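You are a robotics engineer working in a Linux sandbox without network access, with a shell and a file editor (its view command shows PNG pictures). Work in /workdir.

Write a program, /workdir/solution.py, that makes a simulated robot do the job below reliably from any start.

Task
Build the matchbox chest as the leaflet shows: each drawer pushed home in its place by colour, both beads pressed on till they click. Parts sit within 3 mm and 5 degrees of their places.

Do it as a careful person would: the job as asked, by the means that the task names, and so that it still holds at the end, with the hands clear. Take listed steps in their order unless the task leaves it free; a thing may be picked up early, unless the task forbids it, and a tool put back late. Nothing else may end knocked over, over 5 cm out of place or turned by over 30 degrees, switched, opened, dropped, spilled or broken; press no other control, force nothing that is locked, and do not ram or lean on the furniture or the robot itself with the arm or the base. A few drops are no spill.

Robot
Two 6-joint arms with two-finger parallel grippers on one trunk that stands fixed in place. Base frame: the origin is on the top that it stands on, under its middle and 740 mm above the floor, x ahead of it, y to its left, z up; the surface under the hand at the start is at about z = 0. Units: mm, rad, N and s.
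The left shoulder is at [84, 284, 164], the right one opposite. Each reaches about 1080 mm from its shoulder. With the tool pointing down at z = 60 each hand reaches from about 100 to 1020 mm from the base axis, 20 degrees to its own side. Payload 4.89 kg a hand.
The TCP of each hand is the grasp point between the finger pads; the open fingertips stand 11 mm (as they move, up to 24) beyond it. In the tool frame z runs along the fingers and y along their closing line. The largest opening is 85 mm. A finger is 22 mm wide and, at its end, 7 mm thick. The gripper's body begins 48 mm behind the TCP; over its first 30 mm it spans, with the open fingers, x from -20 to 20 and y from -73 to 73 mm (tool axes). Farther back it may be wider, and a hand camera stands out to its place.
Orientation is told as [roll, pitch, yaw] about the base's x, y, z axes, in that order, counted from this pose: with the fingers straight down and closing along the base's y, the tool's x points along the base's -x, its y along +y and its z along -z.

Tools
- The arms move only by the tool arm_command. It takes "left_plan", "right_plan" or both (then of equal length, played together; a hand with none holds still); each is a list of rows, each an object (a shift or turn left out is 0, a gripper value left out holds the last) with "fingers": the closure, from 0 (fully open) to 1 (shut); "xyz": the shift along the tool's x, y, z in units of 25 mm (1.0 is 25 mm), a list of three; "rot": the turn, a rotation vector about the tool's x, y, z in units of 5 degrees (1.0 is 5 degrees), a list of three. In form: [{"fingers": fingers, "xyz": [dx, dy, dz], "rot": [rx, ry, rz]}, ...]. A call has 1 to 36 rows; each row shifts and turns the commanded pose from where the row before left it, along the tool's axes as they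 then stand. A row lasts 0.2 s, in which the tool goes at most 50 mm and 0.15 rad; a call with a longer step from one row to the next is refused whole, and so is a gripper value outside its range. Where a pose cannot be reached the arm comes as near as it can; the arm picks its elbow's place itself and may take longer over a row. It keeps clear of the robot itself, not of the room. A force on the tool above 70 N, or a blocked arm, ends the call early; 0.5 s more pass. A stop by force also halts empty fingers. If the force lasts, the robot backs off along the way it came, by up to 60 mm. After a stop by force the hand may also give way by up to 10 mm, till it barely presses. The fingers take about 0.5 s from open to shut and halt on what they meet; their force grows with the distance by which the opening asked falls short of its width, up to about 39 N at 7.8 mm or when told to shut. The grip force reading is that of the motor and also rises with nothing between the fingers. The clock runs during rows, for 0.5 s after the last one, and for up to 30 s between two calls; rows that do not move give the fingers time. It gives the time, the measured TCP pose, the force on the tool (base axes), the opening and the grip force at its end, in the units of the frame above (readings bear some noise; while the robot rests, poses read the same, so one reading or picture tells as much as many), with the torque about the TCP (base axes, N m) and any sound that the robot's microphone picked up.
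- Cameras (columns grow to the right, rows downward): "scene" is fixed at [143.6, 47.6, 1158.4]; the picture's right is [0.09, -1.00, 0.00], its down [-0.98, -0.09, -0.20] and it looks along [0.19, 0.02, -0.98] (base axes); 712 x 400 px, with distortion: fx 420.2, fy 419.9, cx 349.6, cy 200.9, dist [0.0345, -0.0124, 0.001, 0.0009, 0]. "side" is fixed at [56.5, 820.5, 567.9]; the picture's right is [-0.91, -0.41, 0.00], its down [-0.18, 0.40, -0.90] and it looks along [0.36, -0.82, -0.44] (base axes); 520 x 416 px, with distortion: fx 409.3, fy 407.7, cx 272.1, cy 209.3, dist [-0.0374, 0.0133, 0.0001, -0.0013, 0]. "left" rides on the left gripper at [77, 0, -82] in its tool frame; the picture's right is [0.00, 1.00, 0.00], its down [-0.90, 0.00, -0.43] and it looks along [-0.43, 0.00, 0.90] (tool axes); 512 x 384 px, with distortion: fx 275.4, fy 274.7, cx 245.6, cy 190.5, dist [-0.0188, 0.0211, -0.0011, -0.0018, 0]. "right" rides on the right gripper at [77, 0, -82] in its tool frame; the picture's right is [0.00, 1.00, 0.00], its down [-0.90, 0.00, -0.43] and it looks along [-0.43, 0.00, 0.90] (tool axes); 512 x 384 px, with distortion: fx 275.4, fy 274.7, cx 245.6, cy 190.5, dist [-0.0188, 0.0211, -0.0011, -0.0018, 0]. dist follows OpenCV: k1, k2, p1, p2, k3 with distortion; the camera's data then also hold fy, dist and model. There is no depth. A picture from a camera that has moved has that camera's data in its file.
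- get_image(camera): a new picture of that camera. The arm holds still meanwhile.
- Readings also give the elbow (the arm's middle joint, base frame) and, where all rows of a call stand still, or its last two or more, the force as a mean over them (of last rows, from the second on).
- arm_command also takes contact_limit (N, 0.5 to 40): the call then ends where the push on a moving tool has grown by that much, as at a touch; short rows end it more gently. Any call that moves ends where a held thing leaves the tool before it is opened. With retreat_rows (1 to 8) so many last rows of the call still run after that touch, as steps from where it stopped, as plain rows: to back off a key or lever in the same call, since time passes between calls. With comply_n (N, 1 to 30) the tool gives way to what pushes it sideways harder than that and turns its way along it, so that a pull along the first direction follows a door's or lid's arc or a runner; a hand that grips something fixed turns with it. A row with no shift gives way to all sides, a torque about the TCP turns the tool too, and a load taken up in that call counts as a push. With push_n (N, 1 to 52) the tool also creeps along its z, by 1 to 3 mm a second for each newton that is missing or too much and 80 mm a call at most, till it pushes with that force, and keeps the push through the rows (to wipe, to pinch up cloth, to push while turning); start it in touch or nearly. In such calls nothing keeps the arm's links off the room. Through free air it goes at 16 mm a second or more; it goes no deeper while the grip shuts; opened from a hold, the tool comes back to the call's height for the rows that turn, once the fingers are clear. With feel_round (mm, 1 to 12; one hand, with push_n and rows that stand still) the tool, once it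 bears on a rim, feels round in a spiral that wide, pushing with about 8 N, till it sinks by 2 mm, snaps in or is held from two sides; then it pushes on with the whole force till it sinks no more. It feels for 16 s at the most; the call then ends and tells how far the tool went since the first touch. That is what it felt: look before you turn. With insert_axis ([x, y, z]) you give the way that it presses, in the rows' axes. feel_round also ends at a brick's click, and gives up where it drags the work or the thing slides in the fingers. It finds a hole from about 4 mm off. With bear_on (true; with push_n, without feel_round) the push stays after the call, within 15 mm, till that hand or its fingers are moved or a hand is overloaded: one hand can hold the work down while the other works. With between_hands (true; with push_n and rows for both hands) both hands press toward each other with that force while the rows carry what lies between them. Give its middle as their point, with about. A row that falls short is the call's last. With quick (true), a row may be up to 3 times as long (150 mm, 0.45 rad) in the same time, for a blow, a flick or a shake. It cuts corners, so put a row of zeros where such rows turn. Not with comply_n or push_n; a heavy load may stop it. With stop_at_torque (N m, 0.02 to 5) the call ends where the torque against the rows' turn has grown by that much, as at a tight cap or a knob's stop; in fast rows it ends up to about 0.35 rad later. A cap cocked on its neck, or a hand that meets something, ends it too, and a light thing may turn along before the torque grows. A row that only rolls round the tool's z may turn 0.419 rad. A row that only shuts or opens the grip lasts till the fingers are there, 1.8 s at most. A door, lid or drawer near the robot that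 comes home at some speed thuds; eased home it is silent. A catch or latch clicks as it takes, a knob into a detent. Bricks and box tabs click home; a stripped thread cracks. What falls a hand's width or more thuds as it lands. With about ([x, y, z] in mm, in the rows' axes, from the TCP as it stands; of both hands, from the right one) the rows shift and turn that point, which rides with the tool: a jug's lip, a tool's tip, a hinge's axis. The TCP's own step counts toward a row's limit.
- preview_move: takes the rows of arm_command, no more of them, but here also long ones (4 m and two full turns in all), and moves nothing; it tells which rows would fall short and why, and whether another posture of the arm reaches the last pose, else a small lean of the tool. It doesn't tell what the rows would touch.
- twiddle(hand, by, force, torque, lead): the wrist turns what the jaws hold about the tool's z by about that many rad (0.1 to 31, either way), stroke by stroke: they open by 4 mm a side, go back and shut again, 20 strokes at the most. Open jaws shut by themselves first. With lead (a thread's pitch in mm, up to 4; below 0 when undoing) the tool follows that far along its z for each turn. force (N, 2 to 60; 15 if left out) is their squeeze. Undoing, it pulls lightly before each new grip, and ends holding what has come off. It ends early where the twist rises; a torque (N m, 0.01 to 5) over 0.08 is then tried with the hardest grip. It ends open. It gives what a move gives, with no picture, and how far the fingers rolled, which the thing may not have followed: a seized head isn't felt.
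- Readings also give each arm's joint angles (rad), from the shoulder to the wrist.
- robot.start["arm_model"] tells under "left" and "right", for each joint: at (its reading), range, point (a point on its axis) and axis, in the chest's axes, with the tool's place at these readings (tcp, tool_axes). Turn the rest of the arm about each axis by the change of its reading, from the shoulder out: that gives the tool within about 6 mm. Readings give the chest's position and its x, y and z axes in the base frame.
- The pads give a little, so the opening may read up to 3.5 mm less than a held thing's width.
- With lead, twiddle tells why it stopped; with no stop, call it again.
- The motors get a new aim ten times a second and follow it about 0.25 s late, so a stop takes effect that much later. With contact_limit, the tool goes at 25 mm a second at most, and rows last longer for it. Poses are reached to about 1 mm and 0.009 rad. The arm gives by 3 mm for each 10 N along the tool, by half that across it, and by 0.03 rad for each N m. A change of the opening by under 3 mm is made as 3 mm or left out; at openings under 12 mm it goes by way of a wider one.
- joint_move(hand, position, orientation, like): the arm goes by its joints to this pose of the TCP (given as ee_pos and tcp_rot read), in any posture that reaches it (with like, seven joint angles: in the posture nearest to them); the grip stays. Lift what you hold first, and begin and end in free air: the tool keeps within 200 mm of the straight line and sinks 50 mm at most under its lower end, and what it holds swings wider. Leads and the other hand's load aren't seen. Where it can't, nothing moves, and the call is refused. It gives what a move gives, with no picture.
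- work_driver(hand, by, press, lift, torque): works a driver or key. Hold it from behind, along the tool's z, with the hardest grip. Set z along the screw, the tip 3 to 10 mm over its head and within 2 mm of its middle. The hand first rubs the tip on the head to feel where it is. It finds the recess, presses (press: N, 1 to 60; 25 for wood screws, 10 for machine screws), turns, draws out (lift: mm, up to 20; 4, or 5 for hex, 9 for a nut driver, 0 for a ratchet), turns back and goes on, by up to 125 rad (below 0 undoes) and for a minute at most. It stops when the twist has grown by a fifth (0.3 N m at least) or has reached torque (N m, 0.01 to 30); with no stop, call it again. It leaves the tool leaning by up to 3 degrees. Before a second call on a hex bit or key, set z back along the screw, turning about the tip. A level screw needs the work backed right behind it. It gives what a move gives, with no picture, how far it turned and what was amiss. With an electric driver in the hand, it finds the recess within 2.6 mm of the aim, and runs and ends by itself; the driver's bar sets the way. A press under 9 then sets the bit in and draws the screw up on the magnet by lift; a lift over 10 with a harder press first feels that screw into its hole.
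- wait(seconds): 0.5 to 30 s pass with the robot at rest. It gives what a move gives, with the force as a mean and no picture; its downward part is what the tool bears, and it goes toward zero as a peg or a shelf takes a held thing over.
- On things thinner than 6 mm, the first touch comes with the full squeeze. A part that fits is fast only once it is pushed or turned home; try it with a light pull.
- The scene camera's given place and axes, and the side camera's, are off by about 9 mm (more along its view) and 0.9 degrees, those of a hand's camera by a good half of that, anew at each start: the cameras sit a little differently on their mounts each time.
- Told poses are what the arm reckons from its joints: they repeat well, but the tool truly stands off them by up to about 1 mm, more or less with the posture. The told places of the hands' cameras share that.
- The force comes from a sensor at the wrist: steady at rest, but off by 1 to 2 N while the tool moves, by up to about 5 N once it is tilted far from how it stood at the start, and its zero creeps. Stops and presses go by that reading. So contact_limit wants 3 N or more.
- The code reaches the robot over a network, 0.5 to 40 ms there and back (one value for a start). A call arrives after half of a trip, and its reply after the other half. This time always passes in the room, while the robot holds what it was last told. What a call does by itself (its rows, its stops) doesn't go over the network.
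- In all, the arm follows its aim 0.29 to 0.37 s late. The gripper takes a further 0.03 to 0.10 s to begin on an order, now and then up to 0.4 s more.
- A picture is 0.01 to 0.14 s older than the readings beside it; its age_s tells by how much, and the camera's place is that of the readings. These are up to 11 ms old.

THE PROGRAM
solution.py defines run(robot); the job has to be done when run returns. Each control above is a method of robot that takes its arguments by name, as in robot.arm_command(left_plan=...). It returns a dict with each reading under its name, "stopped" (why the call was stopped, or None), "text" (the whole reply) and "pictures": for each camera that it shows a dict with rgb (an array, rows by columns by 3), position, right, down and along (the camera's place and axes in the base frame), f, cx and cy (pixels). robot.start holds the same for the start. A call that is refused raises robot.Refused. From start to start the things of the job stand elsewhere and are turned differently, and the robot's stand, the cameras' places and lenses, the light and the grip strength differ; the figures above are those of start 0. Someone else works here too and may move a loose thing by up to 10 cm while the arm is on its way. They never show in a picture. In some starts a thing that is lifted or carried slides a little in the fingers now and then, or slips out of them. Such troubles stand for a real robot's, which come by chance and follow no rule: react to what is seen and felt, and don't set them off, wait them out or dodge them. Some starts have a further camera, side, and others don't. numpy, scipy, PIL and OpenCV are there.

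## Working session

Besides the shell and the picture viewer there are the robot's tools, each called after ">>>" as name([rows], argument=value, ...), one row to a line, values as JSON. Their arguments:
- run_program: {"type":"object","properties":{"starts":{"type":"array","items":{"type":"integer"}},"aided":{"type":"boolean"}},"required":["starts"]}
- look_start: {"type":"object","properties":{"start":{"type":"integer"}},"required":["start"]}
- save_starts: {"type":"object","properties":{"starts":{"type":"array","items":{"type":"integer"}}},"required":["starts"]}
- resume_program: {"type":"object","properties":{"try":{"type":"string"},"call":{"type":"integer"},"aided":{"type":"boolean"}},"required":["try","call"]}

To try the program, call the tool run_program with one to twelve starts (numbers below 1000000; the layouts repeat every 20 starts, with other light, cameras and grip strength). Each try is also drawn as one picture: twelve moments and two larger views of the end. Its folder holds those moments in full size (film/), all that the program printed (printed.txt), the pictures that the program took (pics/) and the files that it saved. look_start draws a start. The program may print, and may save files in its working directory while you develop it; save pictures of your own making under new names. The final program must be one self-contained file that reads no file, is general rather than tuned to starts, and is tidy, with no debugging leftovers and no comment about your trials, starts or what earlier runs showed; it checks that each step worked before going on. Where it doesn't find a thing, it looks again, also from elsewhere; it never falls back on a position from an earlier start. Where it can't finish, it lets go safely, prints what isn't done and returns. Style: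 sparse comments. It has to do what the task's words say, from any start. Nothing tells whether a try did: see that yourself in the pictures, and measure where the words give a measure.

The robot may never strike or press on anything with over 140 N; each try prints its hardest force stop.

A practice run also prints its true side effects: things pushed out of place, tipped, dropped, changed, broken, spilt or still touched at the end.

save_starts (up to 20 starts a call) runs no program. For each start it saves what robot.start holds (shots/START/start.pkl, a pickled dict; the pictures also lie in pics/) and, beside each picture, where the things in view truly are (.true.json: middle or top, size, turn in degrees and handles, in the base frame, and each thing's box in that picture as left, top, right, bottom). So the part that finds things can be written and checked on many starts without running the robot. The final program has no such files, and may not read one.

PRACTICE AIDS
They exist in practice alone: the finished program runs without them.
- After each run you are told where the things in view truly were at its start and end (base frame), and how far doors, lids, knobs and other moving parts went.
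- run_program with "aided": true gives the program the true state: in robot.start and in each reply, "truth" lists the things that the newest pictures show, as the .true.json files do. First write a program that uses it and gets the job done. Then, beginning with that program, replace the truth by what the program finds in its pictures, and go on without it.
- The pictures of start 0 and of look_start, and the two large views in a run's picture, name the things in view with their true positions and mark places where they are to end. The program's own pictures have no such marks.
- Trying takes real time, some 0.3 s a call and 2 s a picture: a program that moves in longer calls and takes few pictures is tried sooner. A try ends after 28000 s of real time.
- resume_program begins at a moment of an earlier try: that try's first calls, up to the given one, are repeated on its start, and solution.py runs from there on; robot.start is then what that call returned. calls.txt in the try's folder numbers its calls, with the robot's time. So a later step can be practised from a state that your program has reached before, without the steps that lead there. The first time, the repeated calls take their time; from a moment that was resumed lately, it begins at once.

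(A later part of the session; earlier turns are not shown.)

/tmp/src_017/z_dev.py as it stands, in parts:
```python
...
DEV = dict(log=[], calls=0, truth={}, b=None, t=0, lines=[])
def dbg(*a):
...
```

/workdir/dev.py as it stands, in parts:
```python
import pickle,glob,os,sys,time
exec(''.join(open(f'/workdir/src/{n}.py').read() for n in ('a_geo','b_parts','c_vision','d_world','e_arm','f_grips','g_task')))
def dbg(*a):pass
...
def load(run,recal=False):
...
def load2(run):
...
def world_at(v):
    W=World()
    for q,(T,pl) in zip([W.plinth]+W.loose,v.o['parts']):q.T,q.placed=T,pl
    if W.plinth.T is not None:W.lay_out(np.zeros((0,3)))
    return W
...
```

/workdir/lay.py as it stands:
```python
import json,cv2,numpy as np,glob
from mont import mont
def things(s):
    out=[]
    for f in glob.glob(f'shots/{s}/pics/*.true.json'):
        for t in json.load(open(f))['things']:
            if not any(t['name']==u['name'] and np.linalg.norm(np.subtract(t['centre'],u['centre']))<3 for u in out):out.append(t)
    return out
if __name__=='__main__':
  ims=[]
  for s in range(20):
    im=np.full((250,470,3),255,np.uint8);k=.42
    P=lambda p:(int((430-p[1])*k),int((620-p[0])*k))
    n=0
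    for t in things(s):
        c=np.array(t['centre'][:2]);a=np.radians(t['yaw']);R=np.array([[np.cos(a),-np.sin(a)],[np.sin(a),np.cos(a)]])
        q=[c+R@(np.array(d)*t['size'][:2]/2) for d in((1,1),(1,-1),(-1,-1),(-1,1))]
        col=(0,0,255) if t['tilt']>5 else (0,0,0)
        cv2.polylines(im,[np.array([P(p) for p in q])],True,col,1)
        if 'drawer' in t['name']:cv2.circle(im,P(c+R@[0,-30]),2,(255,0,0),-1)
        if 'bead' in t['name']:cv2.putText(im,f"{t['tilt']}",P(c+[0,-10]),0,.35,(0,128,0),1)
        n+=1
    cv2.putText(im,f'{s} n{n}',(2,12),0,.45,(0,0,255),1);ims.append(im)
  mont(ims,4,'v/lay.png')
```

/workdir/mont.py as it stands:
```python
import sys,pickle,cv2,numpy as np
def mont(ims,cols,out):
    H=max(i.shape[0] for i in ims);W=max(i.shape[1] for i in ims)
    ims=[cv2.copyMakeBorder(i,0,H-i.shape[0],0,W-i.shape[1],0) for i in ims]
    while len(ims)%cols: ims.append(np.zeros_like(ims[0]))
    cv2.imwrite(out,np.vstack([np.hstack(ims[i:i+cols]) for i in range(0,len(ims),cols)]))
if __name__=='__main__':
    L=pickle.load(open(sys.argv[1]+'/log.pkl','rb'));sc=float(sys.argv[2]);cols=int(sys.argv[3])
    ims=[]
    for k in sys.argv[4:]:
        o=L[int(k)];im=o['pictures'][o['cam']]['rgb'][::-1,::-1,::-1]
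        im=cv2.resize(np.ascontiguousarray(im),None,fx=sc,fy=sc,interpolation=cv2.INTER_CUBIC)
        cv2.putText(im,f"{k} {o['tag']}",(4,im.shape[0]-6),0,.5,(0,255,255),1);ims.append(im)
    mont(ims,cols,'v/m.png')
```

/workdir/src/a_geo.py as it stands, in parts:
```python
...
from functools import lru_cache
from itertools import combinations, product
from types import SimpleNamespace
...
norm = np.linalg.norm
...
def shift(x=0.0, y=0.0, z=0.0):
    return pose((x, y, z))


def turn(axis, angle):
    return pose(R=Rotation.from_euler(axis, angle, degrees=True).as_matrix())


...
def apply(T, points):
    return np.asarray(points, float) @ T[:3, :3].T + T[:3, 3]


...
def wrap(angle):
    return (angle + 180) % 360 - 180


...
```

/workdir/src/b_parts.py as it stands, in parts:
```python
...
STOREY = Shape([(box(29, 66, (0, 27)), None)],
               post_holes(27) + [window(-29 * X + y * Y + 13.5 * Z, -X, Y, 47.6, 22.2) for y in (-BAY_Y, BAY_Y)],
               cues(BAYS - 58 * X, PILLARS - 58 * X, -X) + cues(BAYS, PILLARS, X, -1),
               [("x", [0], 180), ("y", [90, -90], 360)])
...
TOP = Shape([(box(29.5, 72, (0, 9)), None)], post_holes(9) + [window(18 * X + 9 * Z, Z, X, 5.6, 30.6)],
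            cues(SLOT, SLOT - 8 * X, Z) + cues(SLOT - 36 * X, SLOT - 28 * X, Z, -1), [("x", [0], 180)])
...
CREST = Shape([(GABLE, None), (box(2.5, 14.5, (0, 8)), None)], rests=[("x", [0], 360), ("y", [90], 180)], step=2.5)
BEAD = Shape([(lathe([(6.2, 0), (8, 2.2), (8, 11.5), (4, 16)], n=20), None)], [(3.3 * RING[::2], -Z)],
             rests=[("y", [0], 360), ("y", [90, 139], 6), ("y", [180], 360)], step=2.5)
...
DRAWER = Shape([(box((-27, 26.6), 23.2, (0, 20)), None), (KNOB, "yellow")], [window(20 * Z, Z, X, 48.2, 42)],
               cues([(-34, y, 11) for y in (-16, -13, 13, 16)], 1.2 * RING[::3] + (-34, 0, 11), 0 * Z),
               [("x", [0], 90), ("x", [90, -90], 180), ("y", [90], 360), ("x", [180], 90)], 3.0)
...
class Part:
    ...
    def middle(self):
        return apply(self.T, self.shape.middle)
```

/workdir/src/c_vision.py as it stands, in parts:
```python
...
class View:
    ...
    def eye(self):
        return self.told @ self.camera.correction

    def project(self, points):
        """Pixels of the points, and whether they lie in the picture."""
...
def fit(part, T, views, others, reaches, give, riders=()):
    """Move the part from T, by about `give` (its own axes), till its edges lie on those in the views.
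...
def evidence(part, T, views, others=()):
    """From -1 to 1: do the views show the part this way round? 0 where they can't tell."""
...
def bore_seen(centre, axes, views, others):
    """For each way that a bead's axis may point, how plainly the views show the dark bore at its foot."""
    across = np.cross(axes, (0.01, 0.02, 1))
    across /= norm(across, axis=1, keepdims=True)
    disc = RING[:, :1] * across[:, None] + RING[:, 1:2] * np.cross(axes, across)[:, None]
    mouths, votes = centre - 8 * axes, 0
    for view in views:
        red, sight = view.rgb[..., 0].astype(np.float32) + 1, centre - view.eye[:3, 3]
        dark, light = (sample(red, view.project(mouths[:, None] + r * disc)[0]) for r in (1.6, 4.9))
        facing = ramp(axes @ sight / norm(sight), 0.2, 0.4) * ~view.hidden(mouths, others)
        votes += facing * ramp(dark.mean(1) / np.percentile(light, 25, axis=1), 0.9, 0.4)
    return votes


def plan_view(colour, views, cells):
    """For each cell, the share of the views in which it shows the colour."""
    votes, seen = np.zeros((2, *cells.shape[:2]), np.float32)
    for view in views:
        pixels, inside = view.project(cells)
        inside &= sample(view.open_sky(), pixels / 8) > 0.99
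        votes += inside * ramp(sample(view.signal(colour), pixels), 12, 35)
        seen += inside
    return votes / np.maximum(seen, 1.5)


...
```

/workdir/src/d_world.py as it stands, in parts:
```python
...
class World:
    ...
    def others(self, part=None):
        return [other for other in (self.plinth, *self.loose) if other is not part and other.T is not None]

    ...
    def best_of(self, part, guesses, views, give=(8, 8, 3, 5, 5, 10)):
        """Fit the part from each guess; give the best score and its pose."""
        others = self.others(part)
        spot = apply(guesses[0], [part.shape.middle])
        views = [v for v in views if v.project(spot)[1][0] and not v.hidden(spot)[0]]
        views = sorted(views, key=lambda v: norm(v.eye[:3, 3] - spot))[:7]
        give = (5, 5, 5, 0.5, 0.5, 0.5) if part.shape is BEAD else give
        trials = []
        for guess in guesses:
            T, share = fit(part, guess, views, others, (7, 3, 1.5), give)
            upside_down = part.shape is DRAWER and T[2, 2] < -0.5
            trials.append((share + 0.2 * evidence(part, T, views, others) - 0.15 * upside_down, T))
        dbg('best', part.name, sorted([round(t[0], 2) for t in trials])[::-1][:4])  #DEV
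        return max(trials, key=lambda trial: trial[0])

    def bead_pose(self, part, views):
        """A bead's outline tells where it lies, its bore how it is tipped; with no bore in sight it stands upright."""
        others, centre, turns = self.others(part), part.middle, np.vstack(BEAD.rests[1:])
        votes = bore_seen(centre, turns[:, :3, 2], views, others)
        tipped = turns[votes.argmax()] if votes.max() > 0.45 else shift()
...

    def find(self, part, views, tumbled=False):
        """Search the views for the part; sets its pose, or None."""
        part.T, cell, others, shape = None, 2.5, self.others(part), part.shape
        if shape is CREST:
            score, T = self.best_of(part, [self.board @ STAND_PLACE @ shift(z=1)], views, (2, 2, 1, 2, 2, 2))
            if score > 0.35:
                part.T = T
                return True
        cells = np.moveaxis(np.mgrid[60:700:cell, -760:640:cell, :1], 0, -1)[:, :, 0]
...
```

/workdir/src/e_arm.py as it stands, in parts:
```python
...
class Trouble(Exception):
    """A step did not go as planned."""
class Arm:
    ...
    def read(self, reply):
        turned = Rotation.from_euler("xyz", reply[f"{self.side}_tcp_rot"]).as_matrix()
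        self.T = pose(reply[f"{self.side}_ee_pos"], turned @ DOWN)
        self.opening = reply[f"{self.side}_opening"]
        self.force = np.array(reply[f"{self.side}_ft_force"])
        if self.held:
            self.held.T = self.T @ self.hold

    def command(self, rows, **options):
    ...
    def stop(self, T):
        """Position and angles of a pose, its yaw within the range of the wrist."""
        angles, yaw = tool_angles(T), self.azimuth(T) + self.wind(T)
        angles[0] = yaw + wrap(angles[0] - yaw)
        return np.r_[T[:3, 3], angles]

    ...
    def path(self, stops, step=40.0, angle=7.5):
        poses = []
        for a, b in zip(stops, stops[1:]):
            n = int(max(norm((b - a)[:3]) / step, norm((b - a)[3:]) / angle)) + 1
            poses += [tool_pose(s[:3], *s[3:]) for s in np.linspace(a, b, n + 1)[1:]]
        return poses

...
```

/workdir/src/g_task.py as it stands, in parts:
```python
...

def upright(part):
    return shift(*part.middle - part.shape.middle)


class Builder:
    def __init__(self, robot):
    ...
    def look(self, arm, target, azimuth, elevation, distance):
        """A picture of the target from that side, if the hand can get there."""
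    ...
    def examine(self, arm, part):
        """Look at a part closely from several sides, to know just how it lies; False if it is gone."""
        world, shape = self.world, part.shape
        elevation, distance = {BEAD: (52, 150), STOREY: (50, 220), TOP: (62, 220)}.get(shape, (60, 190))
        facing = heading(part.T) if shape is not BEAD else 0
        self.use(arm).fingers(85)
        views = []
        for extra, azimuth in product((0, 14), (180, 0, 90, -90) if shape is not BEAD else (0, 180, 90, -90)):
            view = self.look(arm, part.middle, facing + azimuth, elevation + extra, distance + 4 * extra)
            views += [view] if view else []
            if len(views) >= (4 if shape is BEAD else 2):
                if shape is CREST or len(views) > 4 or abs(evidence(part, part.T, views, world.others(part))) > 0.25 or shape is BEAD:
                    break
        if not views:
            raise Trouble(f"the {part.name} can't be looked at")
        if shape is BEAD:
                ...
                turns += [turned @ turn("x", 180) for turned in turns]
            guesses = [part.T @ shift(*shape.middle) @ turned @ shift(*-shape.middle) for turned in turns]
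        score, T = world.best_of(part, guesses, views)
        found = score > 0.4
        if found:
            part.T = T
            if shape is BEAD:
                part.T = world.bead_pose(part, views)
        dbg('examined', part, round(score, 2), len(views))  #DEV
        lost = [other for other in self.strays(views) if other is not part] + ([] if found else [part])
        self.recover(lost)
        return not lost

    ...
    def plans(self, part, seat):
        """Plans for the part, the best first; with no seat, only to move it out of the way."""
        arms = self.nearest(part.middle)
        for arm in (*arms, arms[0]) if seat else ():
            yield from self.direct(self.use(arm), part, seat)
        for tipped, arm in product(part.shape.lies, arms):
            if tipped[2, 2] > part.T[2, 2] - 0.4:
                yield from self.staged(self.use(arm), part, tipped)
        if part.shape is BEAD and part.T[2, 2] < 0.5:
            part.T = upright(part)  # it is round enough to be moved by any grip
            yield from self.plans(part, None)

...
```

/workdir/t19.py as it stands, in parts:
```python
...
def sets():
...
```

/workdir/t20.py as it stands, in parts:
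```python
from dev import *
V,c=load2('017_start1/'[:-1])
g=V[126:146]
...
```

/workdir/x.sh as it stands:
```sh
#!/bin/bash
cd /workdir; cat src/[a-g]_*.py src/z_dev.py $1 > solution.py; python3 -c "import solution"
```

```bash
cd /workdir && cat > t21.py <<'E'
from t19 import *
out=[]
for name,g,t in sets():
    W=World();p=W.beads[0];p.T=shift(*np.array(t['centre'],float)+[1,-1,0]-BEAD.middle)
    s,p.T=W.best_of(p,[upright(p)],g);T=W.bead_pose(p,g);tip=np.degrees(np.arccos(T[2,2]));yaw=np.degrees(np.arctan2(T[1,2],T[0,2]))
    out.append(f"{name[-2:]} s{s:.2f} t{t['tilt']}/{tip:.0f}"+(f" y{wrap(t['yaw']+90):.0f}/{yaw:.0f}" if t['tilt']>20 else '')+f" e{norm(apply(T,BEAD.middle)-t['centre']):.1f}")
print(' | '.join(out))
V,c=load2('017_start1')
for a,b in((126,130),(130,146),(146,162)):
    g=V[a:b];W=world_at(g[0]);W.leaflet=pickle.load(open('runs/017_start1/checks.pkl','rb'))[6]['leaflet']
    for tum in(False,True):
        t0=time.time();print(W.find(W.crest,g,tum),None if W.crest.T is None else (W.crest.middle.round(1),W.crest.T[2,2].round(2)),round(time.time()-t0,1))
E
OMP_NUM_THREADS=1 python3 t21.py
```

```text
12 s0.63 t139/139 y88/-96 e1.8 | 12 s0.74 t0/0 e1.0 | t3 s0.71 t0/0 e0.6 | t3 s0.71 t90/0 y-176/55 e1.2 | 10 s0.74 t0/0 e1.1 | 10 s0.69 t0/0 e1.1 | 15 s0.89 t0/0 e0.8 | 15 s0.86 t0/0 e1.1 | 17 s0.84 t0/0 e1.3 | 17 s0.86 t0/0 e0.9 | t5 s0.86 t0/0 e0.9 | t5 s0.89 t0/0 e0.9 | t7 s0.89 t0/0 e0.6 | t7 s0.66 t90/90 y-180/-0 e0.9 | t9 s0.76 t0/0 e0.9 | t9 s0.69 t90/0 y-38/17 e0.9 | t0 s0.84 t0/0 e1.0 | t0 s0.86 t0/0 e0.3 | t2 s0.78 t0/0 e0.2 | t2 s0.80 t0/0 e0.3 | t4 s0.54 t0/0 e0.9 | t4 s0.56 t0/0 e1.1 | t1 s0.88 t0/0 e0.9 | t1 s0.85 t0/0 e0.5 | 12 s0.79 t0/0 e0.6 | 12 s0.48 t139/139 y88/-114 e0.6 | 12 s0.58 t87/90 y103/-84 e0.1 | 12 s0.78 t0/0 e0.5 | t3 s0.92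 t0/0 e0.8 | t3 s0.65 t90/90 y-176/0 e0.6 | t4 s0.83 t0/0 e1.1 | t4 s0.60 t0/0 e1.1 | t6 s0.83 t0/0 e0.6 | t6 s0.88 t0/0 e0.7 | t9 s0.79 t0/0 e0.8 | t9 s0.49 t90/90 y-38/-42 e0.4 | t9 s0.54 t90/90 y-44/-48 e0.5 | t9 s0.52 t90/90 y-44/-48 e0.8 | t9 s0.52 t90/90 y-44/-42 e0.7 | t9 s0.55 t87/90 y-45/-48 e0.7 | t9 s0.52 t90/90 y-45/-48 e1.1 | t9 s0.56 t87/90 y-46/-48 e0.4 | t9 s0.59 t90/90 y-58/-54 e0.7 | t9 s0.56 t90/90 y-58/-48 e1.0 | t9 s0.56 t90/90 y-58/-54 e0.7 | t9 s0.49 t90/90 y-154/-168 e1.0
True (array([405.7, 150.8,  35.8]), np.float64(1.0)) 0.5
True (array([405.7, 150.8,  35.8]), np.float64(1.0)) 0.8
True (array([405.5, 150.8,  36.4]), np.float64(1.0)) 0.9
True (array([405.5, 150.8,  36.4]), np.float64(1.0)) 1.1
True (array([405.7, 150.7,  36.4]), np.float64(1.0)) 0.9
True (array([405.7, 150.7,  36.4]), np.float64(1.0)) 1.1
```

```bash
cd /workdir && cat > /tmp/ed.py <<'E'
def sub(f,a,b,n=1):
    s=open('/workdir/src/'+f).read();assert s.count(a)>=1,(f,a);assert n==0 or s.count(a)==n,(f,a,s.count(a));open('/workdir/src/'+f,'w').write(s.replace(a,b))
def between(f,a,b,new):
    s=open('/workdir/src/'+f).read();i=s.index(a);j=s.index(b,i) if b else len(s);open('/workdir/src/'+f,'w').write(s[:i]+new+s[j:])
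A,B,C,D,E_,F,G='a_geo.py','b_parts.py','c_vision.py','d_world.py','e_arm.py','f_grips.py','g_task.py'
E
cp /tmp/ed.py ed.py; python3 - <<'E'
from ed import *
between(D,'        give = (5, 5, 5, 0.5','    def find','''        trials = []
        for guess in guesses:
            if part.shape is BEAD:
                T, share = fit_bead(part, guess, views, others)
            else:
                T, share = fit(part, guess, views, others, (7, 3, 1.5), give)
            upside_down = part.shape is DRAWER and T[2, 2] < -0.5
            trials.append((share + 0.2 * evidence(part, T, views, others) - 0.15 * upside_down, T))
        dbg('best', part.name, sorted([round(t[0], 2) for t in trials])[::-1][:4])  #DEV
        return max(trials, key=lambda trial: trial[0])

''')
sub(C,'def plan_view(','''def fit_bead(part, T, views, others):
    """A bead's outline tells where it lies, its bore how it is tipped; with no bore in sight it stands upright."""
    T, share = fit(part, shift(*apply(T, BEAD.middle) - BEAD.middle), views, others, (7, 3, 1.5), (5, 5, 5, 0.01, 0.01, 0.01))
    centre, turns = apply(T, BEAD.middle), np.vstack(BEAD.rests[1:])
    votes = bore_seen(centre, turns[:, :3, 2], views, others)
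    dbg('bore', round(votes.max(), 2))  #DEV
    if votes.max() < 0.45:
        return T, share
    tipped = shift(*centre) @ turns[votes.argmax()] @ shift(*-BEAD.middle)
    T, tipped_share = fit(part, tipped, views, others, (3, 1.5), (3, 3, 3, 0.01, 0.01, 0.01))
    return T, max(share, tipped_share)


def plan_view(''')
sub(C,'mouths, votes = centre - 8 * axes, 0','mouths, votes = centre - 8 * axes, np.zeros(len(axes))')
between(G,'        for extra, azimuth in product((0, 14)','        dbg(\'examined\'','''        for azimuth in facing + np.array([180, 0, 90, -90]):
            looks = (self.look(arm, part.middle, azimuth + aside, elevation + higher, distance + 4 * higher)
                     for aside, higher in ((0, 0), (25, 0), (-25, 0), (0, 14)))
            views += islice(filter(None, looks), 1)
            if len(views) > 1 and (shape is CREST or abs(evidence(part, part.T, views, world.others(part))) > 0.25):
                break
        if not views:
            raise Trouble(f"the {part.name} can't be looked at")
        up = "xyz"[np.argmax(abs(part.T[2, :3]))]
        turns = [turn(up, angle) for angle in range(0, 360, {DRAWER: 90, STOREY: 180, TOP: 180}.get(shape, 360))]
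        if part.tumbled and shape is DRAWER:
            turns += [turned @ turn("x", 180) for turned in turns]
        guesses = [part.T @ shift(*shape.middle) @ turned @ shift(*-shape.middle) for turned in turns]
        score, T = world.best_of(part, guesses, views)
        found = score > 0.4
        if found:
            part.T = T
''')
sub(G,'''def upright(part):
    return shift(*part.middle - part.shape.middle)


''','')
sub(G,'part.T = upright(part)  #','part.T = shift(*part.middle - BEAD.middle)  #')
sub(A,'import combinations, product','import combinations, islice, product')
E
cat > t21.py <<'E'
from t19 import *
out=[]
for name,g,t in sets():
  if t['tilt']>20:
    W=World();p=W.beads[0];p.T=shift(*np.array(t['centre'],float)+[1,-1,0]-BEAD.middle)
    s,T=W.best_of(p,[p.T],g);tip=np.degrees(np.arccos(T[2,2]));yaw=np.degrees(np.arctan2(T[1,2],T[0,2]))
    out.append(f"{name[-2:]} s{s:.2f} t{t['tilt']}/{tip:.0f}"+(f" y{wrap(t['yaw']+90):.0f}/{yaw:.0f}" if t['tilt']>20 else '')+f" e{norm(apply(T,BEAD.middle)-t['centre']):.1f}")
    if tip<5:print([(np.degrees(np.arctan2(d[1],d[0])).round(),np.degrees(np.arcsin(d[2]/norm(d))).round()) for d in [v.eye[:3,3]-t['centre'] for v in g]])
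print(' | '.join(out))
E
OMP_NUM_THREADS=1 python3 t21.py | sed 's/np.float64//g'
```

```text
[((-124.0), (69.0)), ((177.0), (77.0)), ((122.0), (67.0))]
[((-124.0), (66.0)), ((-177.0), (76.0)), ((127.0), (67.0))]
12 s0.68 t139/139 y88/-96 e1.8 | t3 s0.71 t90/0 y-176/64 e1.1 | t7 s0.82 t90/90 y-180/-0 e0.9 | t9 s0.69 t90/0 y-38/18 e0.9 | 12 s0.60 t139/139 y88/-114 e0.7 | 12 s0.68 t87/90 y103/-84 e0.1 | t3 s0.77 t90/90 y-176/0 e0.6 | t9 s0.53 t90/90 y-38/-42 e0.4 | t9 s0.60 t90/90 y-44/-48 e0.5 | t9 s0.57 t90/90 y-44/-48 e0.8 | t9 s0.62 t90/90 y-44/-42 e0.7 | t9 s0.65 t87/90 y-45/-48 e0.6 | t9 s0.60 t90/90 y-45/-48 e1.1 | t9 s0.65 t87/90 y-46/-48 e0.4 | t9 s0.68 t90/90 y-58/-54 e0.7 | t9 s0.56 t90/90 y-58/-48 e1.0 | t9 s0.64 t90/90 y-58/-54 e0.7 | t9 s0.60 t90/90 y-154/-168 e1.0
```

```bash
cd /workdir && cat > x/drop.py <<'E'
RNG = None
_follow, _insert = Arm.follow, Builder.insert
def insert(b, arm, part, seat, spin):
    global RNG
    if RNG is None: RNG = np.random.default_rng(int(abs(b.robot.start['left_ee_pos'][0]) * 10 + abs(b.robot.start['right_ee_pos'][1]) * 1000))
    seen = DEV.setdefault('dropped', [])
    if part not in seen:
        seen.append(part)
        DEV['arm'] = RNG.random() < (1 if part.shape in (CREST,) else 0.7 if part.shape is BEAD else 0.5)
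    return _insert(b, arm, part, seat, spin)
def follow(arm, stops, **options):
    if not (DEV.get('arm') and arm.held): return _follow(arm, stops, **options)
    DEV['arm'] = False
    rows = arm.rows(arm.path([arm.stop(arm.aim), *stops]))[:33]
    k = int(RNG.integers(0, len(rows)))
    part = arm.held; rows = (rows + [{}, {}, {}])[:k + 3]; rows[k] = dict(rows[k], fingers=float(max(0, 1 - (arm.width + 12) / 85)))
    arm.command(rows)
    dbg('FORCED DROP', part, k, len(rows))
    arm.held, arm.lost, part.T = None, (part, part.middle), None
    raise Trouble(f"the {part.name} was dropped")
Arm.follow, Builder.insert = follow, insert
E
./x.sh x/drop.py
```

```text
(no output)
```

>>> run_program(starts=[5,7,8,10], aided=true)

```text
start 5: the program ran to its end; ended at 1744 s after 1355 calls; force stops 0; side effects: none; picture: runs/018_start5/film.png
truly, at the start (base frame, mm): chest storey middle [424.0, 175.0, 26.0], turned -90.0 degrees; matchbox drawer middle [434.0, -160.0, 22.0], turned 3.0 degrees; matchbox drawer middle [418.0, -263.0, 22.0], turned -30.0 degrees; chest storey middle [326.0, 175.0, 26.0], turned -90.0 degrees; matchbox drawer middle [371.0, -353.0, 22.0], turned 28.0 degrees; matchbox drawer middle [285.0, -159.0, 22.0], turned 60.0 degrees; chest storey middle [121.0, 89.0, 20.0], turned 16.0 degrees; matchbox drawer middle [281.0, -267.0, 22.0], turned 137.0 degrees; matchbox drawer middle [254.0, -428.0, 22.0], turned 131.0 degrees; chest top middle [352.0, 412.0, 15.0], turned 71.0 degrees; crest middle [234.0, 325.0, 33.0], turned -90.0 degrees; corner bead middle [179.0, -34.0, 20.0], turned -166.0 degrees; corner bead middle [205.0, -129.0, 20.0], turned 118.0 degrees; chest kit leaflet middle [594.0, -18.0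, 133.0], turned -91.0 degrees; windmill kit board middle [534.0, -20.0, 729.0], turned -90.0 degrees; chest plinth middle [339.0, -20.0, 68.0], turned -90.0 degrees
truly, at the end (base frame, mm): chest storey middle [340.0, -21.0, 38.0], turned -90.0 degrees; matchbox drawer middle [334.0, 4.0, 37.0], turned -90.0 degrees; matchbox drawer middle [334.0, 4.0, 91.0], turned -90.0 degrees; chest storey middle [340.0, -21.0, 92.0], turned -90.0 degrees; matchbox drawer middle [334.0, 4.0, 64.0], turned -90.0 degrees; matchbox drawer middle [334.0, -46.0, 64.0], turned -90.0 degrees; chest storey middle [340.0, -21.0, 65.0], turned 90.0 degrees; matchbox drawer middle [334.0, -46.0, 37.0], turned -90.0 degrees; matchbox drawer middle [334.0, -46.0, 91.0], turned -90.0 degrees; chest top middle [340.0, -20.0, 110.0], turned -90.0 degrees; crest middle [358.0, -20.0, 126.0], turned 90.0 degrees; corner bead middle [339.0, -78.0, 122.0], turned 131.0 degrees; corner bead middle [339.0, 37.0, 122.0], turned 85.0 degrees; beech block middle [234.0, -595.0, 14.0], turned -90.0 degrees; stain bottle middle [114.0, -582.0, 39.0], turned -90.0 degrees; burnisher middle [39.0, -582.0, 39.0], turned -90.0 degrees
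storey 1: the storey was dropped
storey 2: the storey was dropped
top: the top was dropped
left bead: the bead was dropped
crest: the crest was dropped
crest: the left arm finds no way to [370.   4. 232.]
blue drawer of storey 1: the blue drawer was dropped
green drawer of storey 3: the green drawer was dropped
red drawer of storey 3: the red drawer was dropped
The chest is built.

start 7: the program ran to its end; ended at 3255 s after 2167 calls; force stops 0; side effects: none; picture: runs/018_start7/film.png
truly, at the start (base frame, mm): chest storey middle [474.0, 125.0, 26.0], turned -90.0 degrees; matchbox drawer middle [447.0, -238.0, 22.0], turned -96.0 degrees; matchbox drawer middle [439.0, -312.0, 22.0], turned -90.0 degrees; chest storey middle [386.0, 114.0, 26.0], turned 77.0 degrees; matchbox drawer middle [464.0, -423.0, 22.0], turned 88.0 degrees; matchbox drawer middle [314.0, -220.0, 22.0], turned -90.0 degrees; chest storey middle [218.0, 127.0, 25.0], turned -163.0 degrees; matchbox drawer middle [302.0, -312.0, 22.0], turned -149.0 degrees; matchbox drawer middle [301.0, -465.0, 22.0], turned -4.0 degrees; chest top middle [484.0, 308.0, 17.0], turned 124.0 degrees; crest middle [284.0, 275.0, 33.0], turned -90.0 degrees; corner bead middle [186.0, -139.0, 8.0], turned 90.0 degrees; corner bead middle [239.0, -197.0, 20.0], turned -44.0 degrees; chest kit leaflet middle [637.0, -58.0, 133.0], turned -90.0 degrees; chest plinth middle [389.0, -70.0, 68.0], turned -90.0 degrees; chest kit board middle [374.0, -70.0, 11.0], turned -90.0 degrees
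truly, at the end (base frame, mm): chest storey middle [387.0, -63.0, 38.0], turned -90.0 degrees; matchbox drawer middle [381.0, -38.0, 37.0], turned -90.0 degrees; matchbox drawer middle [381.0, -88.0, 37.0], turned -90.0 degrees; chest storey middle [387.0, -63.0, 92.0], turned -90.0 degrees; matchbox drawer middle [449.0, -290.0, 35.0], turned 129.0 degrees; matchbox drawer middle [381.0, -88.0, 64.0], turned -90.0 degrees; chest storey middle [387.0, -63.0, 65.0], turned 90.0 degrees; matchbox drawer middle [381.0, -38.0, 91.0], turned -90.0 degrees; matchbox drawer middle [381.0, -38.0, 64.0], turned -90.0 degrees; chest top middle [387.0, -63.0, 110.0], turned -90.0 degrees; crest middle [405.0, -63.0, 126.0], turned 90.0 degrees; corner bead middle [386.0, -120.0, 122.0], turned 48.0 degrees; corner bead middle [386.0, -5.0, 122.0], turned -73.0 degrees; beech block middle [284.0, -645.0, 14.0], turned -90.0 degrees; stain bottle middle [164.0, -632.0, 39.0], turned -90.0 degrees; burnisher middle [89.0, -632.0, 39.0], turned -90.0 degrees
storey 1: the storey was dropped
top: the top slipped out of the fingers
left bead: the bead was dropped
crest: the crest was dropped
green drawer of storey 1: the green drawer was dropped
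red drawer of storey 2: the red drawer was dropped
red drawer of storey 3: row 12 steps farther than a row can; nothing moved
Not done: red drawer of storey 3.

start 8: the program ran to its end; ended at 524 s after 421 calls; force stops 0; side effects: none; picture: runs/018_start8/film.png
truly, at the start (base frame, mm): chest storey middle [474.0, 125.0, 26.0], turned -90.0 degrees; matchbox drawer middle [403.0, -229.0, 22.0], turned -94.0 degrees; matchbox drawer middle [439.0, -312.0, 22.0], turned -90.0 degrees; chest storey middle [360.0, 127.0, 26.0], turned -171.0 degrees; matchbox drawer middle [375.0, -444.0, 22.0], turned -2.0 degrees; matchbox drawer middle [314.0, -220.0, 22.0], turned -90.0 degrees; chest storey middle [217.0, 140.0, 24.0], turned 108.0 degrees; matchbox drawer middle [314.0, -312.0, 22.0], turned -90.0 degrees; matchbox drawer middle [292.0, -411.0, 22.0], turned 50.0 degrees; chest top middle [388.0, 262.0, 17.0], turned 24.0 degrees; crest middle [284.0, 275.0, 33.0], turned -90.0 degrees; corner bead middle [164.0, 19.0, 8.0], turned 158.0 degrees; corner bead middle [198.0, -149.0, 8.0], turned 33.0 degrees; chest kit leaflet middle [641.0, -54.0, 133.0], turned -89.0 degrees; chest plinth middle [389.0, -70.0, 68.0], turned -90.0 degrees; chest kit board middle [374.0, -70.0, 11.0], turned -90.0 degrees
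truly, at the end (base frame, mm): chest storey middle [390.0, -71.0, 65.0], turned -90.0 degrees; matchbox drawer middle [403.0, -229.0, 22.0], turned -94.0 degrees; matchbox drawer middle [439.0, -312.0, 22.0], turned -90.0 degrees; chest storey middle [390.0, -71.0, 92.0], turned -90.0 degrees; matchbox drawer middle [375.0, -444.0, 22.0], turned -2.0 degrees; matchbox drawer middle [314.0, -220.0, 22.0], turned -90.0 degrees; chest storey middle [389.0, -71.0, 38.0], turned -90.0 degrees; matchbox drawer middle [314.0, -312.0, 22.0], turned -90.0 degrees; matchbox drawer middle [292.0, -411.0, 22.0], turned 50.0 degrees; chest top middle [389.0, -65.0, 129.0], turned -88.0 degrees; crest middle [284.0, 275.0, 33.0], turned -90.0 degrees; corner bead middle [164.0, 19.0, 8.0], turned 158.0 degrees; corner bead middle [198.0, -149.0, 8.0], turned 33.0 degrees; beech block middle [284.0, -645.0, 14.0], turned -90.0 degrees; stain bottle middle [164.0, -632.0, 39.0], turned -90.0 degrees; wax brush middle [169.0, -712.0, 45.0], turned -90.0 degrees
storey 2: the storey was dropped
top: the top was dropped
top: the top is not in its seat
Not done: top, left bead, right bead, crest, blue drawer of storey 1, green drawer of storey 1, red drawer of storey 2, blue drawer of storey 2, green drawer of storey 3, red drawer of storey 3.

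start 10: the program ran to its end; ended at 1802 s after 1363 calls; force stops 0; side effects: none; picture: runs/018_start10/film.png
truly, at the start (base frame, mm): chest storey middle [474.0, 75.0, 26.0], turned -90.0 degrees; matchbox drawer middle [448.0, -257.0, 22.0], turned -139.0 degrees; matchbox drawer middle [439.0, -362.0, 22.0], turned -90.0 degrees; chest storey middle [376.0, 75.0, 26.0], turned -90.0 degrees; matchbox drawer middle [439.0, -481.0, 22.0], turned 93.0 degrees; matchbox drawer middle [332.0, -289.0, 22.0], turned -132.0 degrees; chest storey middle [203.0, 112.0, 23.0], turned -34.0 degrees; matchbox drawer middle [314.0, -362.0, 22.0], turned -90.0 degrees; matchbox drawer middle [335.0, -553.0, 18.0], turned -1.0 degrees; chest top middle [383.0, 233.0, 17.0], turned -160.0 degrees; crest middle [284.0, 225.0, 33.0], turned -90.0 degrees; corner bead middle [265.0, -99.0, 20.0], turned -102.0 degrees; corner bead middle [209.0, -149.0, 8.0], turned 123.0 degrees; chest kit leaflet middle [645.0, -134.0, 133.0], turned -92.0 degrees; chest plinth middle [389.0, -120.0, 68.0], turned -90.0 degrees; windmill kit board middle [584.0, -120.0, 729.0], turned -90.0 degrees
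truly, at the end (base frame, mm): chest storey middle [390.0, -120.0, 92.0], turned -90.0 degrees; matchbox drawer middle [384.0, -145.0, 64.0], turned -90.0 degrees; matchbox drawer middle [384.0, -146.0, 37.0], turned -90.0 degrees; chest storey middle [390.0, -120.0, 65.0], turned -90.0 degrees; matchbox drawer middle [383.0, -145.0, 91.0], turned -90.0 degrees; matchbox drawer middle [384.0, -95.0, 37.0], turned -90.0 degrees; chest storey middle [390.0, -120.0, 38.0], turned -90.0 degrees; matchbox drawer middle [384.0, -95.0, 91.0], turned -90.0 degrees; matchbox drawer middle [384.0, -95.0, 64.0], turned -90.0 degrees; chest top middle [390.0, -120.0, 110.0], turned -90.0 degrees; crest middle [408.0, -119.0, 126.0], turned -90.0 degrees; corner bead middle [389.0, -62.0, 122.0], turned -127.0 degrees; corner bead middle [389.0, -177.0, 122.0], turned 96.0 degrees; beech block middle [284.0, -695.0, 14.0], turned -90.0 degrees; stain bottle middle [164.0, -682.0, 39.0], turned -90.0 degrees; wax brush middle [169.0, -762.0, 45.0], turned -90.0 degrees
storey 1: the storey was dropped
top: the top was dropped
left bead: the bead was dropped
crest: the crest was dropped
green drawer of storey 1: the green drawer was dropped
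red drawer of storey 2: the red drawer was dropped
The chest is built.
```

```bash
cd /workdir; cat > t22.py <<'E'
from dev import *
from lay import things
for n in range(20):
    print(n,[(t['yaw'],t['tilt']) for t in things(n) if 'storey' in t['name']],[t['tilt'] for t in things(n) if 'drawer' in t['name'] or 'top' in t['name']])
for r in('018_start5','018_start7'):
    V,c=load2(r);print(r,[t for t in V[-1].o['truth'] if 'storey' in t['name']])
E
OMP_NUM_THREADS=1 python3 t22.py | cut -c1-700; for s in 5 7; do grep -a "storey" runs/018_start$s/dbg.txt | grep -av "drawer\|hover\|in hand" | cut -c1-130 | head -34; done
```

```text
0 [(107.0, 0), (-90.0, 0), (-75.0, 0)] [0, 0, 0, 0, 0, 0, 0]
1 [(93.0, 0), (-90.0, 0), (38.0, 0)] [0, 0, 0, 0, 0, 0, 0]
2 [(-90.0, 0), (-32.0, 0), (0.0, 6)] [0, 0, 0, 0, 0, 0, 0]
3 [(-90.0, 0), (163.0, 0), (-152.0, 7)] [0, 0, 0, 0, 0, 0, 0]
4 [(-90.0, 0), (-90.0, 0), (80.0, 0)] [0, 0, 0, 0, 0, 0, 0]
5 [(-90.0, 0), (-90.0, 0), (16.0, 6)] [0, 0, 0, 0, 0, 0, 8]
6 [(-90.0, 0), (-90.0, 0), (153.0, 5)] [0, 0, 0, 0, 0, 0, 0]
7 [(-90.0, 0), (77.0, 0), (-163.0, 9)] [0, 0, 0, 0, 0, 0, 0]
8 [(-90.0, 0), (-171.0, 0), (108.0, 13)] [0, 0, 0, 0, 0, 0, 0]
9 [(-90.0, 0), (-90.0, 0), (-5.0, 6)] [0, 0, 0, 0, 0, 0, 0]
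10 [(-90.0, 0), (-90.0, 0), (-34.0, 8)] [0, 0, 0, 0, 0, 21, 0]
11 [(-90.0, 0), (-90.0, 0), (144.0, 6)] [0, 0, 0, 0, 0, 0, 0]
12 [(-91.0, 0), (-90.0, 0), (-133.0, 8)] [0, 0, 0, 0, 0, 0, 0]
13 [(-90.0, 0), (-90.0, 0), (149.0, 8)] [0, 0, 0, 0, 0, 0, 0]
14 [(89.0, 0), (-84.0, 0), (179.0, 10)] [0, 0, 0, 0, 0, 0, 0]
15 [(-90.0, 0), (-90.0, 0), (89.0, 0)] [0, 0, 0, 0, 0, 0, 0]
16 [(-90.0, 0), (-1.0, 0), (-133.0, 6)] [0, 0, 0, 0, 0, 0, 0]
17 [(-90.0, 0), (86.0, 0), (-67.0, 0)] [0, 0, 0, 0, 0, 0, 11]
18 [(-90.0, 0), (-90.0, 0), (-33.0, 5)] [0, 0, 0, 0, 0, 0, 0]
19 [(-81.0, 0), (-90.0, 0), (140.0, 6)] [0, 0, 0, 0, 0, 0, 0]
018_start5 [{'name': 'chest storey', 'centre': [340.0, -21.0, 38.0], 'size': [132.0, 58.0, 27.0], 'yaw': -90.0, 'tilt': 0, 'foot_top_z': [24.0, 51.0]}, {'name': 'chest storey', 'centre': [340.0, -21.0, 92.0], 'size': [132.0, 58.0, 27.0], 'yaw': -90.0, 'tilt': 0, 'foot_top_z': [78.0, 105.0]}, {'name': 'chest storey', 'centre': [340.0, -21.0, 65.0], 'size': [132.0, 58.0, 27.0], 'yaw': 90.0, 'tilt': 180, 'foot_top_z': [51.0, 78.0]}]
018_start7 [{'name': 'chest storey', 'centre': [387.0, -63.0, 38.0], 'size': [132.0, 58.0, 27.0], 'yaw': -90.0, 'tilt': 0, 'foot_top_z': [24.0, 51.0]}, {'name': 'chest storey', 'centre': [387.0, -63.0, 92.0], 'size': [132.0, 58.0, 27.0], 'yaw': -90.0, 'tilt': 0, 'foot_top_z': [78.0, 105.0]}, {'name': 'chest storey', 'centre': [387.0, -63.0, 65.0], 'size': [132.0, 58.0, 27.0], 'yaw': 90.0, 'tilt': 180, 'foot_top_z': [51.0, 78.0]}]
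[98 115s p30] best storey [(0.86), (0.68)]
[98 115s p30] found storey [120.1  88.5  20.6] y16 t5
[98 115s p30] best storey [(0.85), (0.82)]
[98 115s p30] found storey [325.7 174.6  25.9] y90 t1
[98 115s p30] best storey [(0.89), (0.68)]
[98 115s p30] found storey [423.7 174.8  25.4] y-90 t1
[98 115s p30] ===== 0 storey 1
[106 141s p32] best storey [(0.87), (0.51)]
[106 141s p32] examined storey [326.1 174.5  26. ] y-90 t1 0.87 2
[128 163s p36] FORCED DROP storey [333.1  57.6 155.8] y-90 t0 3 6
[128 163s p36] TROUBLE the storey was dropped
[139 172s p39] verify storey 0.0 [ 0.06  1.49 -4.33] 6.2 0.17
[152 194s p43] best storey [(0.81), (0.78)]
[152 194s p43] found again storey [326.9 171.9  26.4] y-89 t0
[158 205s p45] best storey [(0.87), (0.53)]
[158 205s p45] examined storey [423.8 174.7  26. ] y-90 t1 0.87 2
[175 229s p47] insert storey (0, 0) left 0.1 short 0 [ 0.26 -0.24  0.1 ] [ 0.3 -0.1  2.4]
[187 239s p50] verify storey 0.0 [-0.05 -0.13  0.02] 0.2 0.79
[187 239s p50] ===== 1 storey 2
[194 255s p52] best storey [(0.89), (0.5)]
[194 255s p52] examined storey [120.5  88.7  20.3] y16 t5 0.89 2
[207 272s p53] FORCED DROP storey [338.8 -21.1 156.6] y-90 t0 15 18
[207 272s p53] TROUBLE the storey was dropped
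[218 280s p56] verify storey 0.0 [0.21 1.24 1.77] 0.7 0.09
[233 305s p60] best storey [(0.9), (0.7)]
[233 305s p60] found again storey [254.4   3.1  26. ] y93 t1
[239 317s p62] best storey [(0.71), (0.59)]
[239 317s p62] examined storey [254.9   3.   25.8] y93 t0 0.71 2
[265 354s p67] insert storey (0, 0) left -0.1 short 0 [ 0.47  0.54 -0.1 ] [0.1 0.  1. ]
[277 364s p70] verify storey 0.0 [ 0.01 -0.11 -0.04] 0.2 0.7
[277 364s p70] ===== 2 storey 3
[285 377s p72] best storey [(0.87), (0.52)]
[285 377s p72] examined storey [327.1 171.9  26. ] y-89 t1 0.87 2
[311 406s p77] insert storey (0, 0) left -0.2 short 0 [ 0.33 -0.26 -0.2 ] [-0.3  0.   0.4]
[98 116s p30] best storey [(0.95), (0.51)]
[98 116s p30] found storey [218.  126.3  25. ] y-163 t9
[98 116s p30] best storey [(0.92), (0.62)]
[98 116s p30] found storey [386.2 113.8  25.5] y77 t1
[98 116s p30] best storey [(0.85), (0.62)]
[98 116s p30] found storey [473.9 124.8  25.7] y-90 t1
[98 116s p30] ===== 0 storey 1
[106 141s p32] best storey [(0.88), (0.52)]
[106 141s p32] examined storey [218.3 126.3  25.1] y-163 t9 0.88 2
[128 169s p36] FORCED DROP storey [389.9 -69.8 156.5] y-90 t0 12 15
[128 169s p36] TROUBLE the storey was dropped
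[139 178s p39] verify storey 0.0 [ 0.56  2.48 -3.22] 5.0 0.14
[153 201s p43] best storey [(1.0), (0.68)]
[153 201s p43] found again storey [474.6 -83.   25.8] y88 t0
[161 216s p45] best storey [(0.85), (0.51)]
[161 216s p45] examined storey [386.3 114.   25.5] y77 t1 0.85 2
[174 232s p46] FORCED DROP storey [386.6  65.4 153.8] y33 t0 6 9
[174 232s p46] TROUBLE the storey was dropped
[189 254s p50] best storey [(0.87), (0.87)]
[189 254s p50] found again storey [384.8  95.6  25.6] y-119 t0
[195 264s p52] best storey [(0.84), (0.6)]
[195 264s p52] examined storey [474.1 125.1  26. ] y-90 t0 0.84 2
[221 297s p57] insert storey (0, 0) left 0.14 short 0 [-0.42  0.48  0.14] [-0.5 -0.9  2.2]
[233 307s p60] verify storey 0.0 [0.05 0.13 0.13] 0.3 0.82
[233 307s p60] ===== 1 storey 2
[241 324s p62] best storey [(0.72), (0.44)]
[241 324s p62] examined storey [474.4 -82.8  25.8] y88 t0 0.72 2
[267 363s p67] insert storey (0, 0) left -0.6 short 0 [ 0.28  0.35 -0.6 ] [-0.4 -0.5  1. ]
[279 373s p70] verify storey 0.0 [ 0.08  0.1  -0.  ] 0.3 0.72
[279 373s p70] ===== 2 storey 3
[287 387s p72] best storey [(0.88), (0.52)]
[287 387s p72] examined storey [384.7  95.9  25.7] y61 t0 0.88 2
[313 424s p77] insert storey (0, 0) left 44.7 short 0 [-0.42 -0.31 44.7 ] [-0.9 -0.6 -0.1]
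[317 429s p77] insert storey (1, 0) left 46.1 short 0 [ 1.78 -0.08 46.1 ] [-0.2 -0.3  1.1]
```

View /workdir/runs/018_start5/film.png

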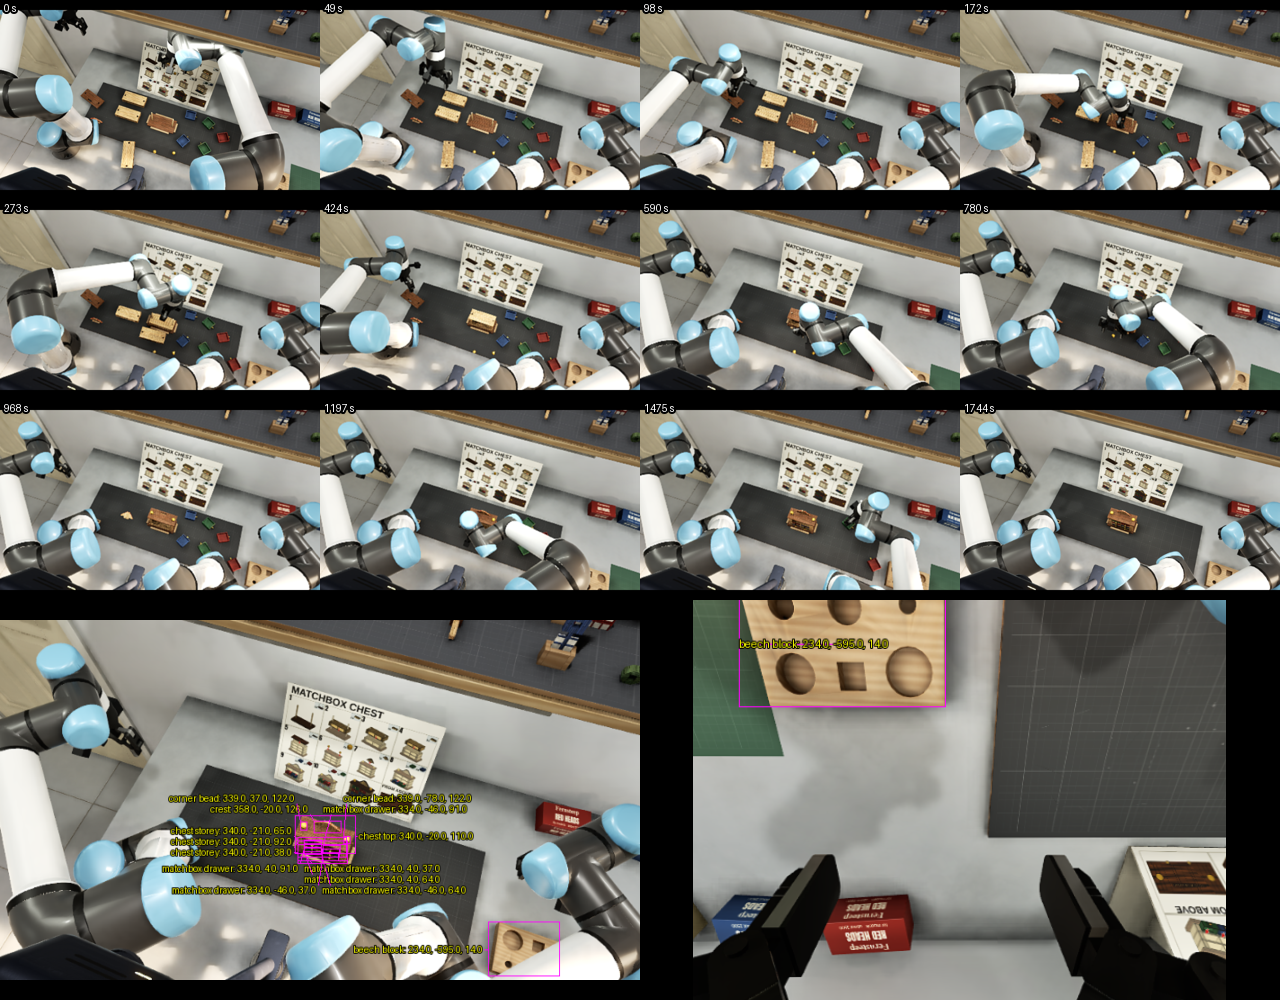

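```bash
cd /workdir && cat > t22.py <<'E'
from dev import *
ims=[]
for r,ks,pos in(('018_start5',(60,61),(254.9,3)),('018_start5',(50,51),(120.5,88.7)),('018_start7',(60,61),(474.4,-82.8)),('018_start7',(70,71),(384.7,95.9))):
    V,c=load2(r)
    W=world_at(V[ks[1]+1]);p=min(W.storeys,key=lambda p:norm(p.middle[:2]-pos))
    for k in ks:
        v=V[k];px=v.project(apply(p.T,p.shape.corners))[0];lo=np.maximum(px.min(0)-8,0).astype(int);hi=(px.max(0)+8).astype(int)
        im=np.ascontiguousarray(v.rgb[lo[1]:hi[1],lo[0]:hi[0],::-1][::-1,::-1]);s=min(480/im.shape[1],240/im.shape[0])
        ims.append(cv2.resize(im,None,fx=s,fy=s,interpolation=cv2.INTER_CUBIC))
mont(ims,2,'v/m.png')
E
OMP_NUM_THREADS=1 python3 t22.py
```

```text
(no output)
```

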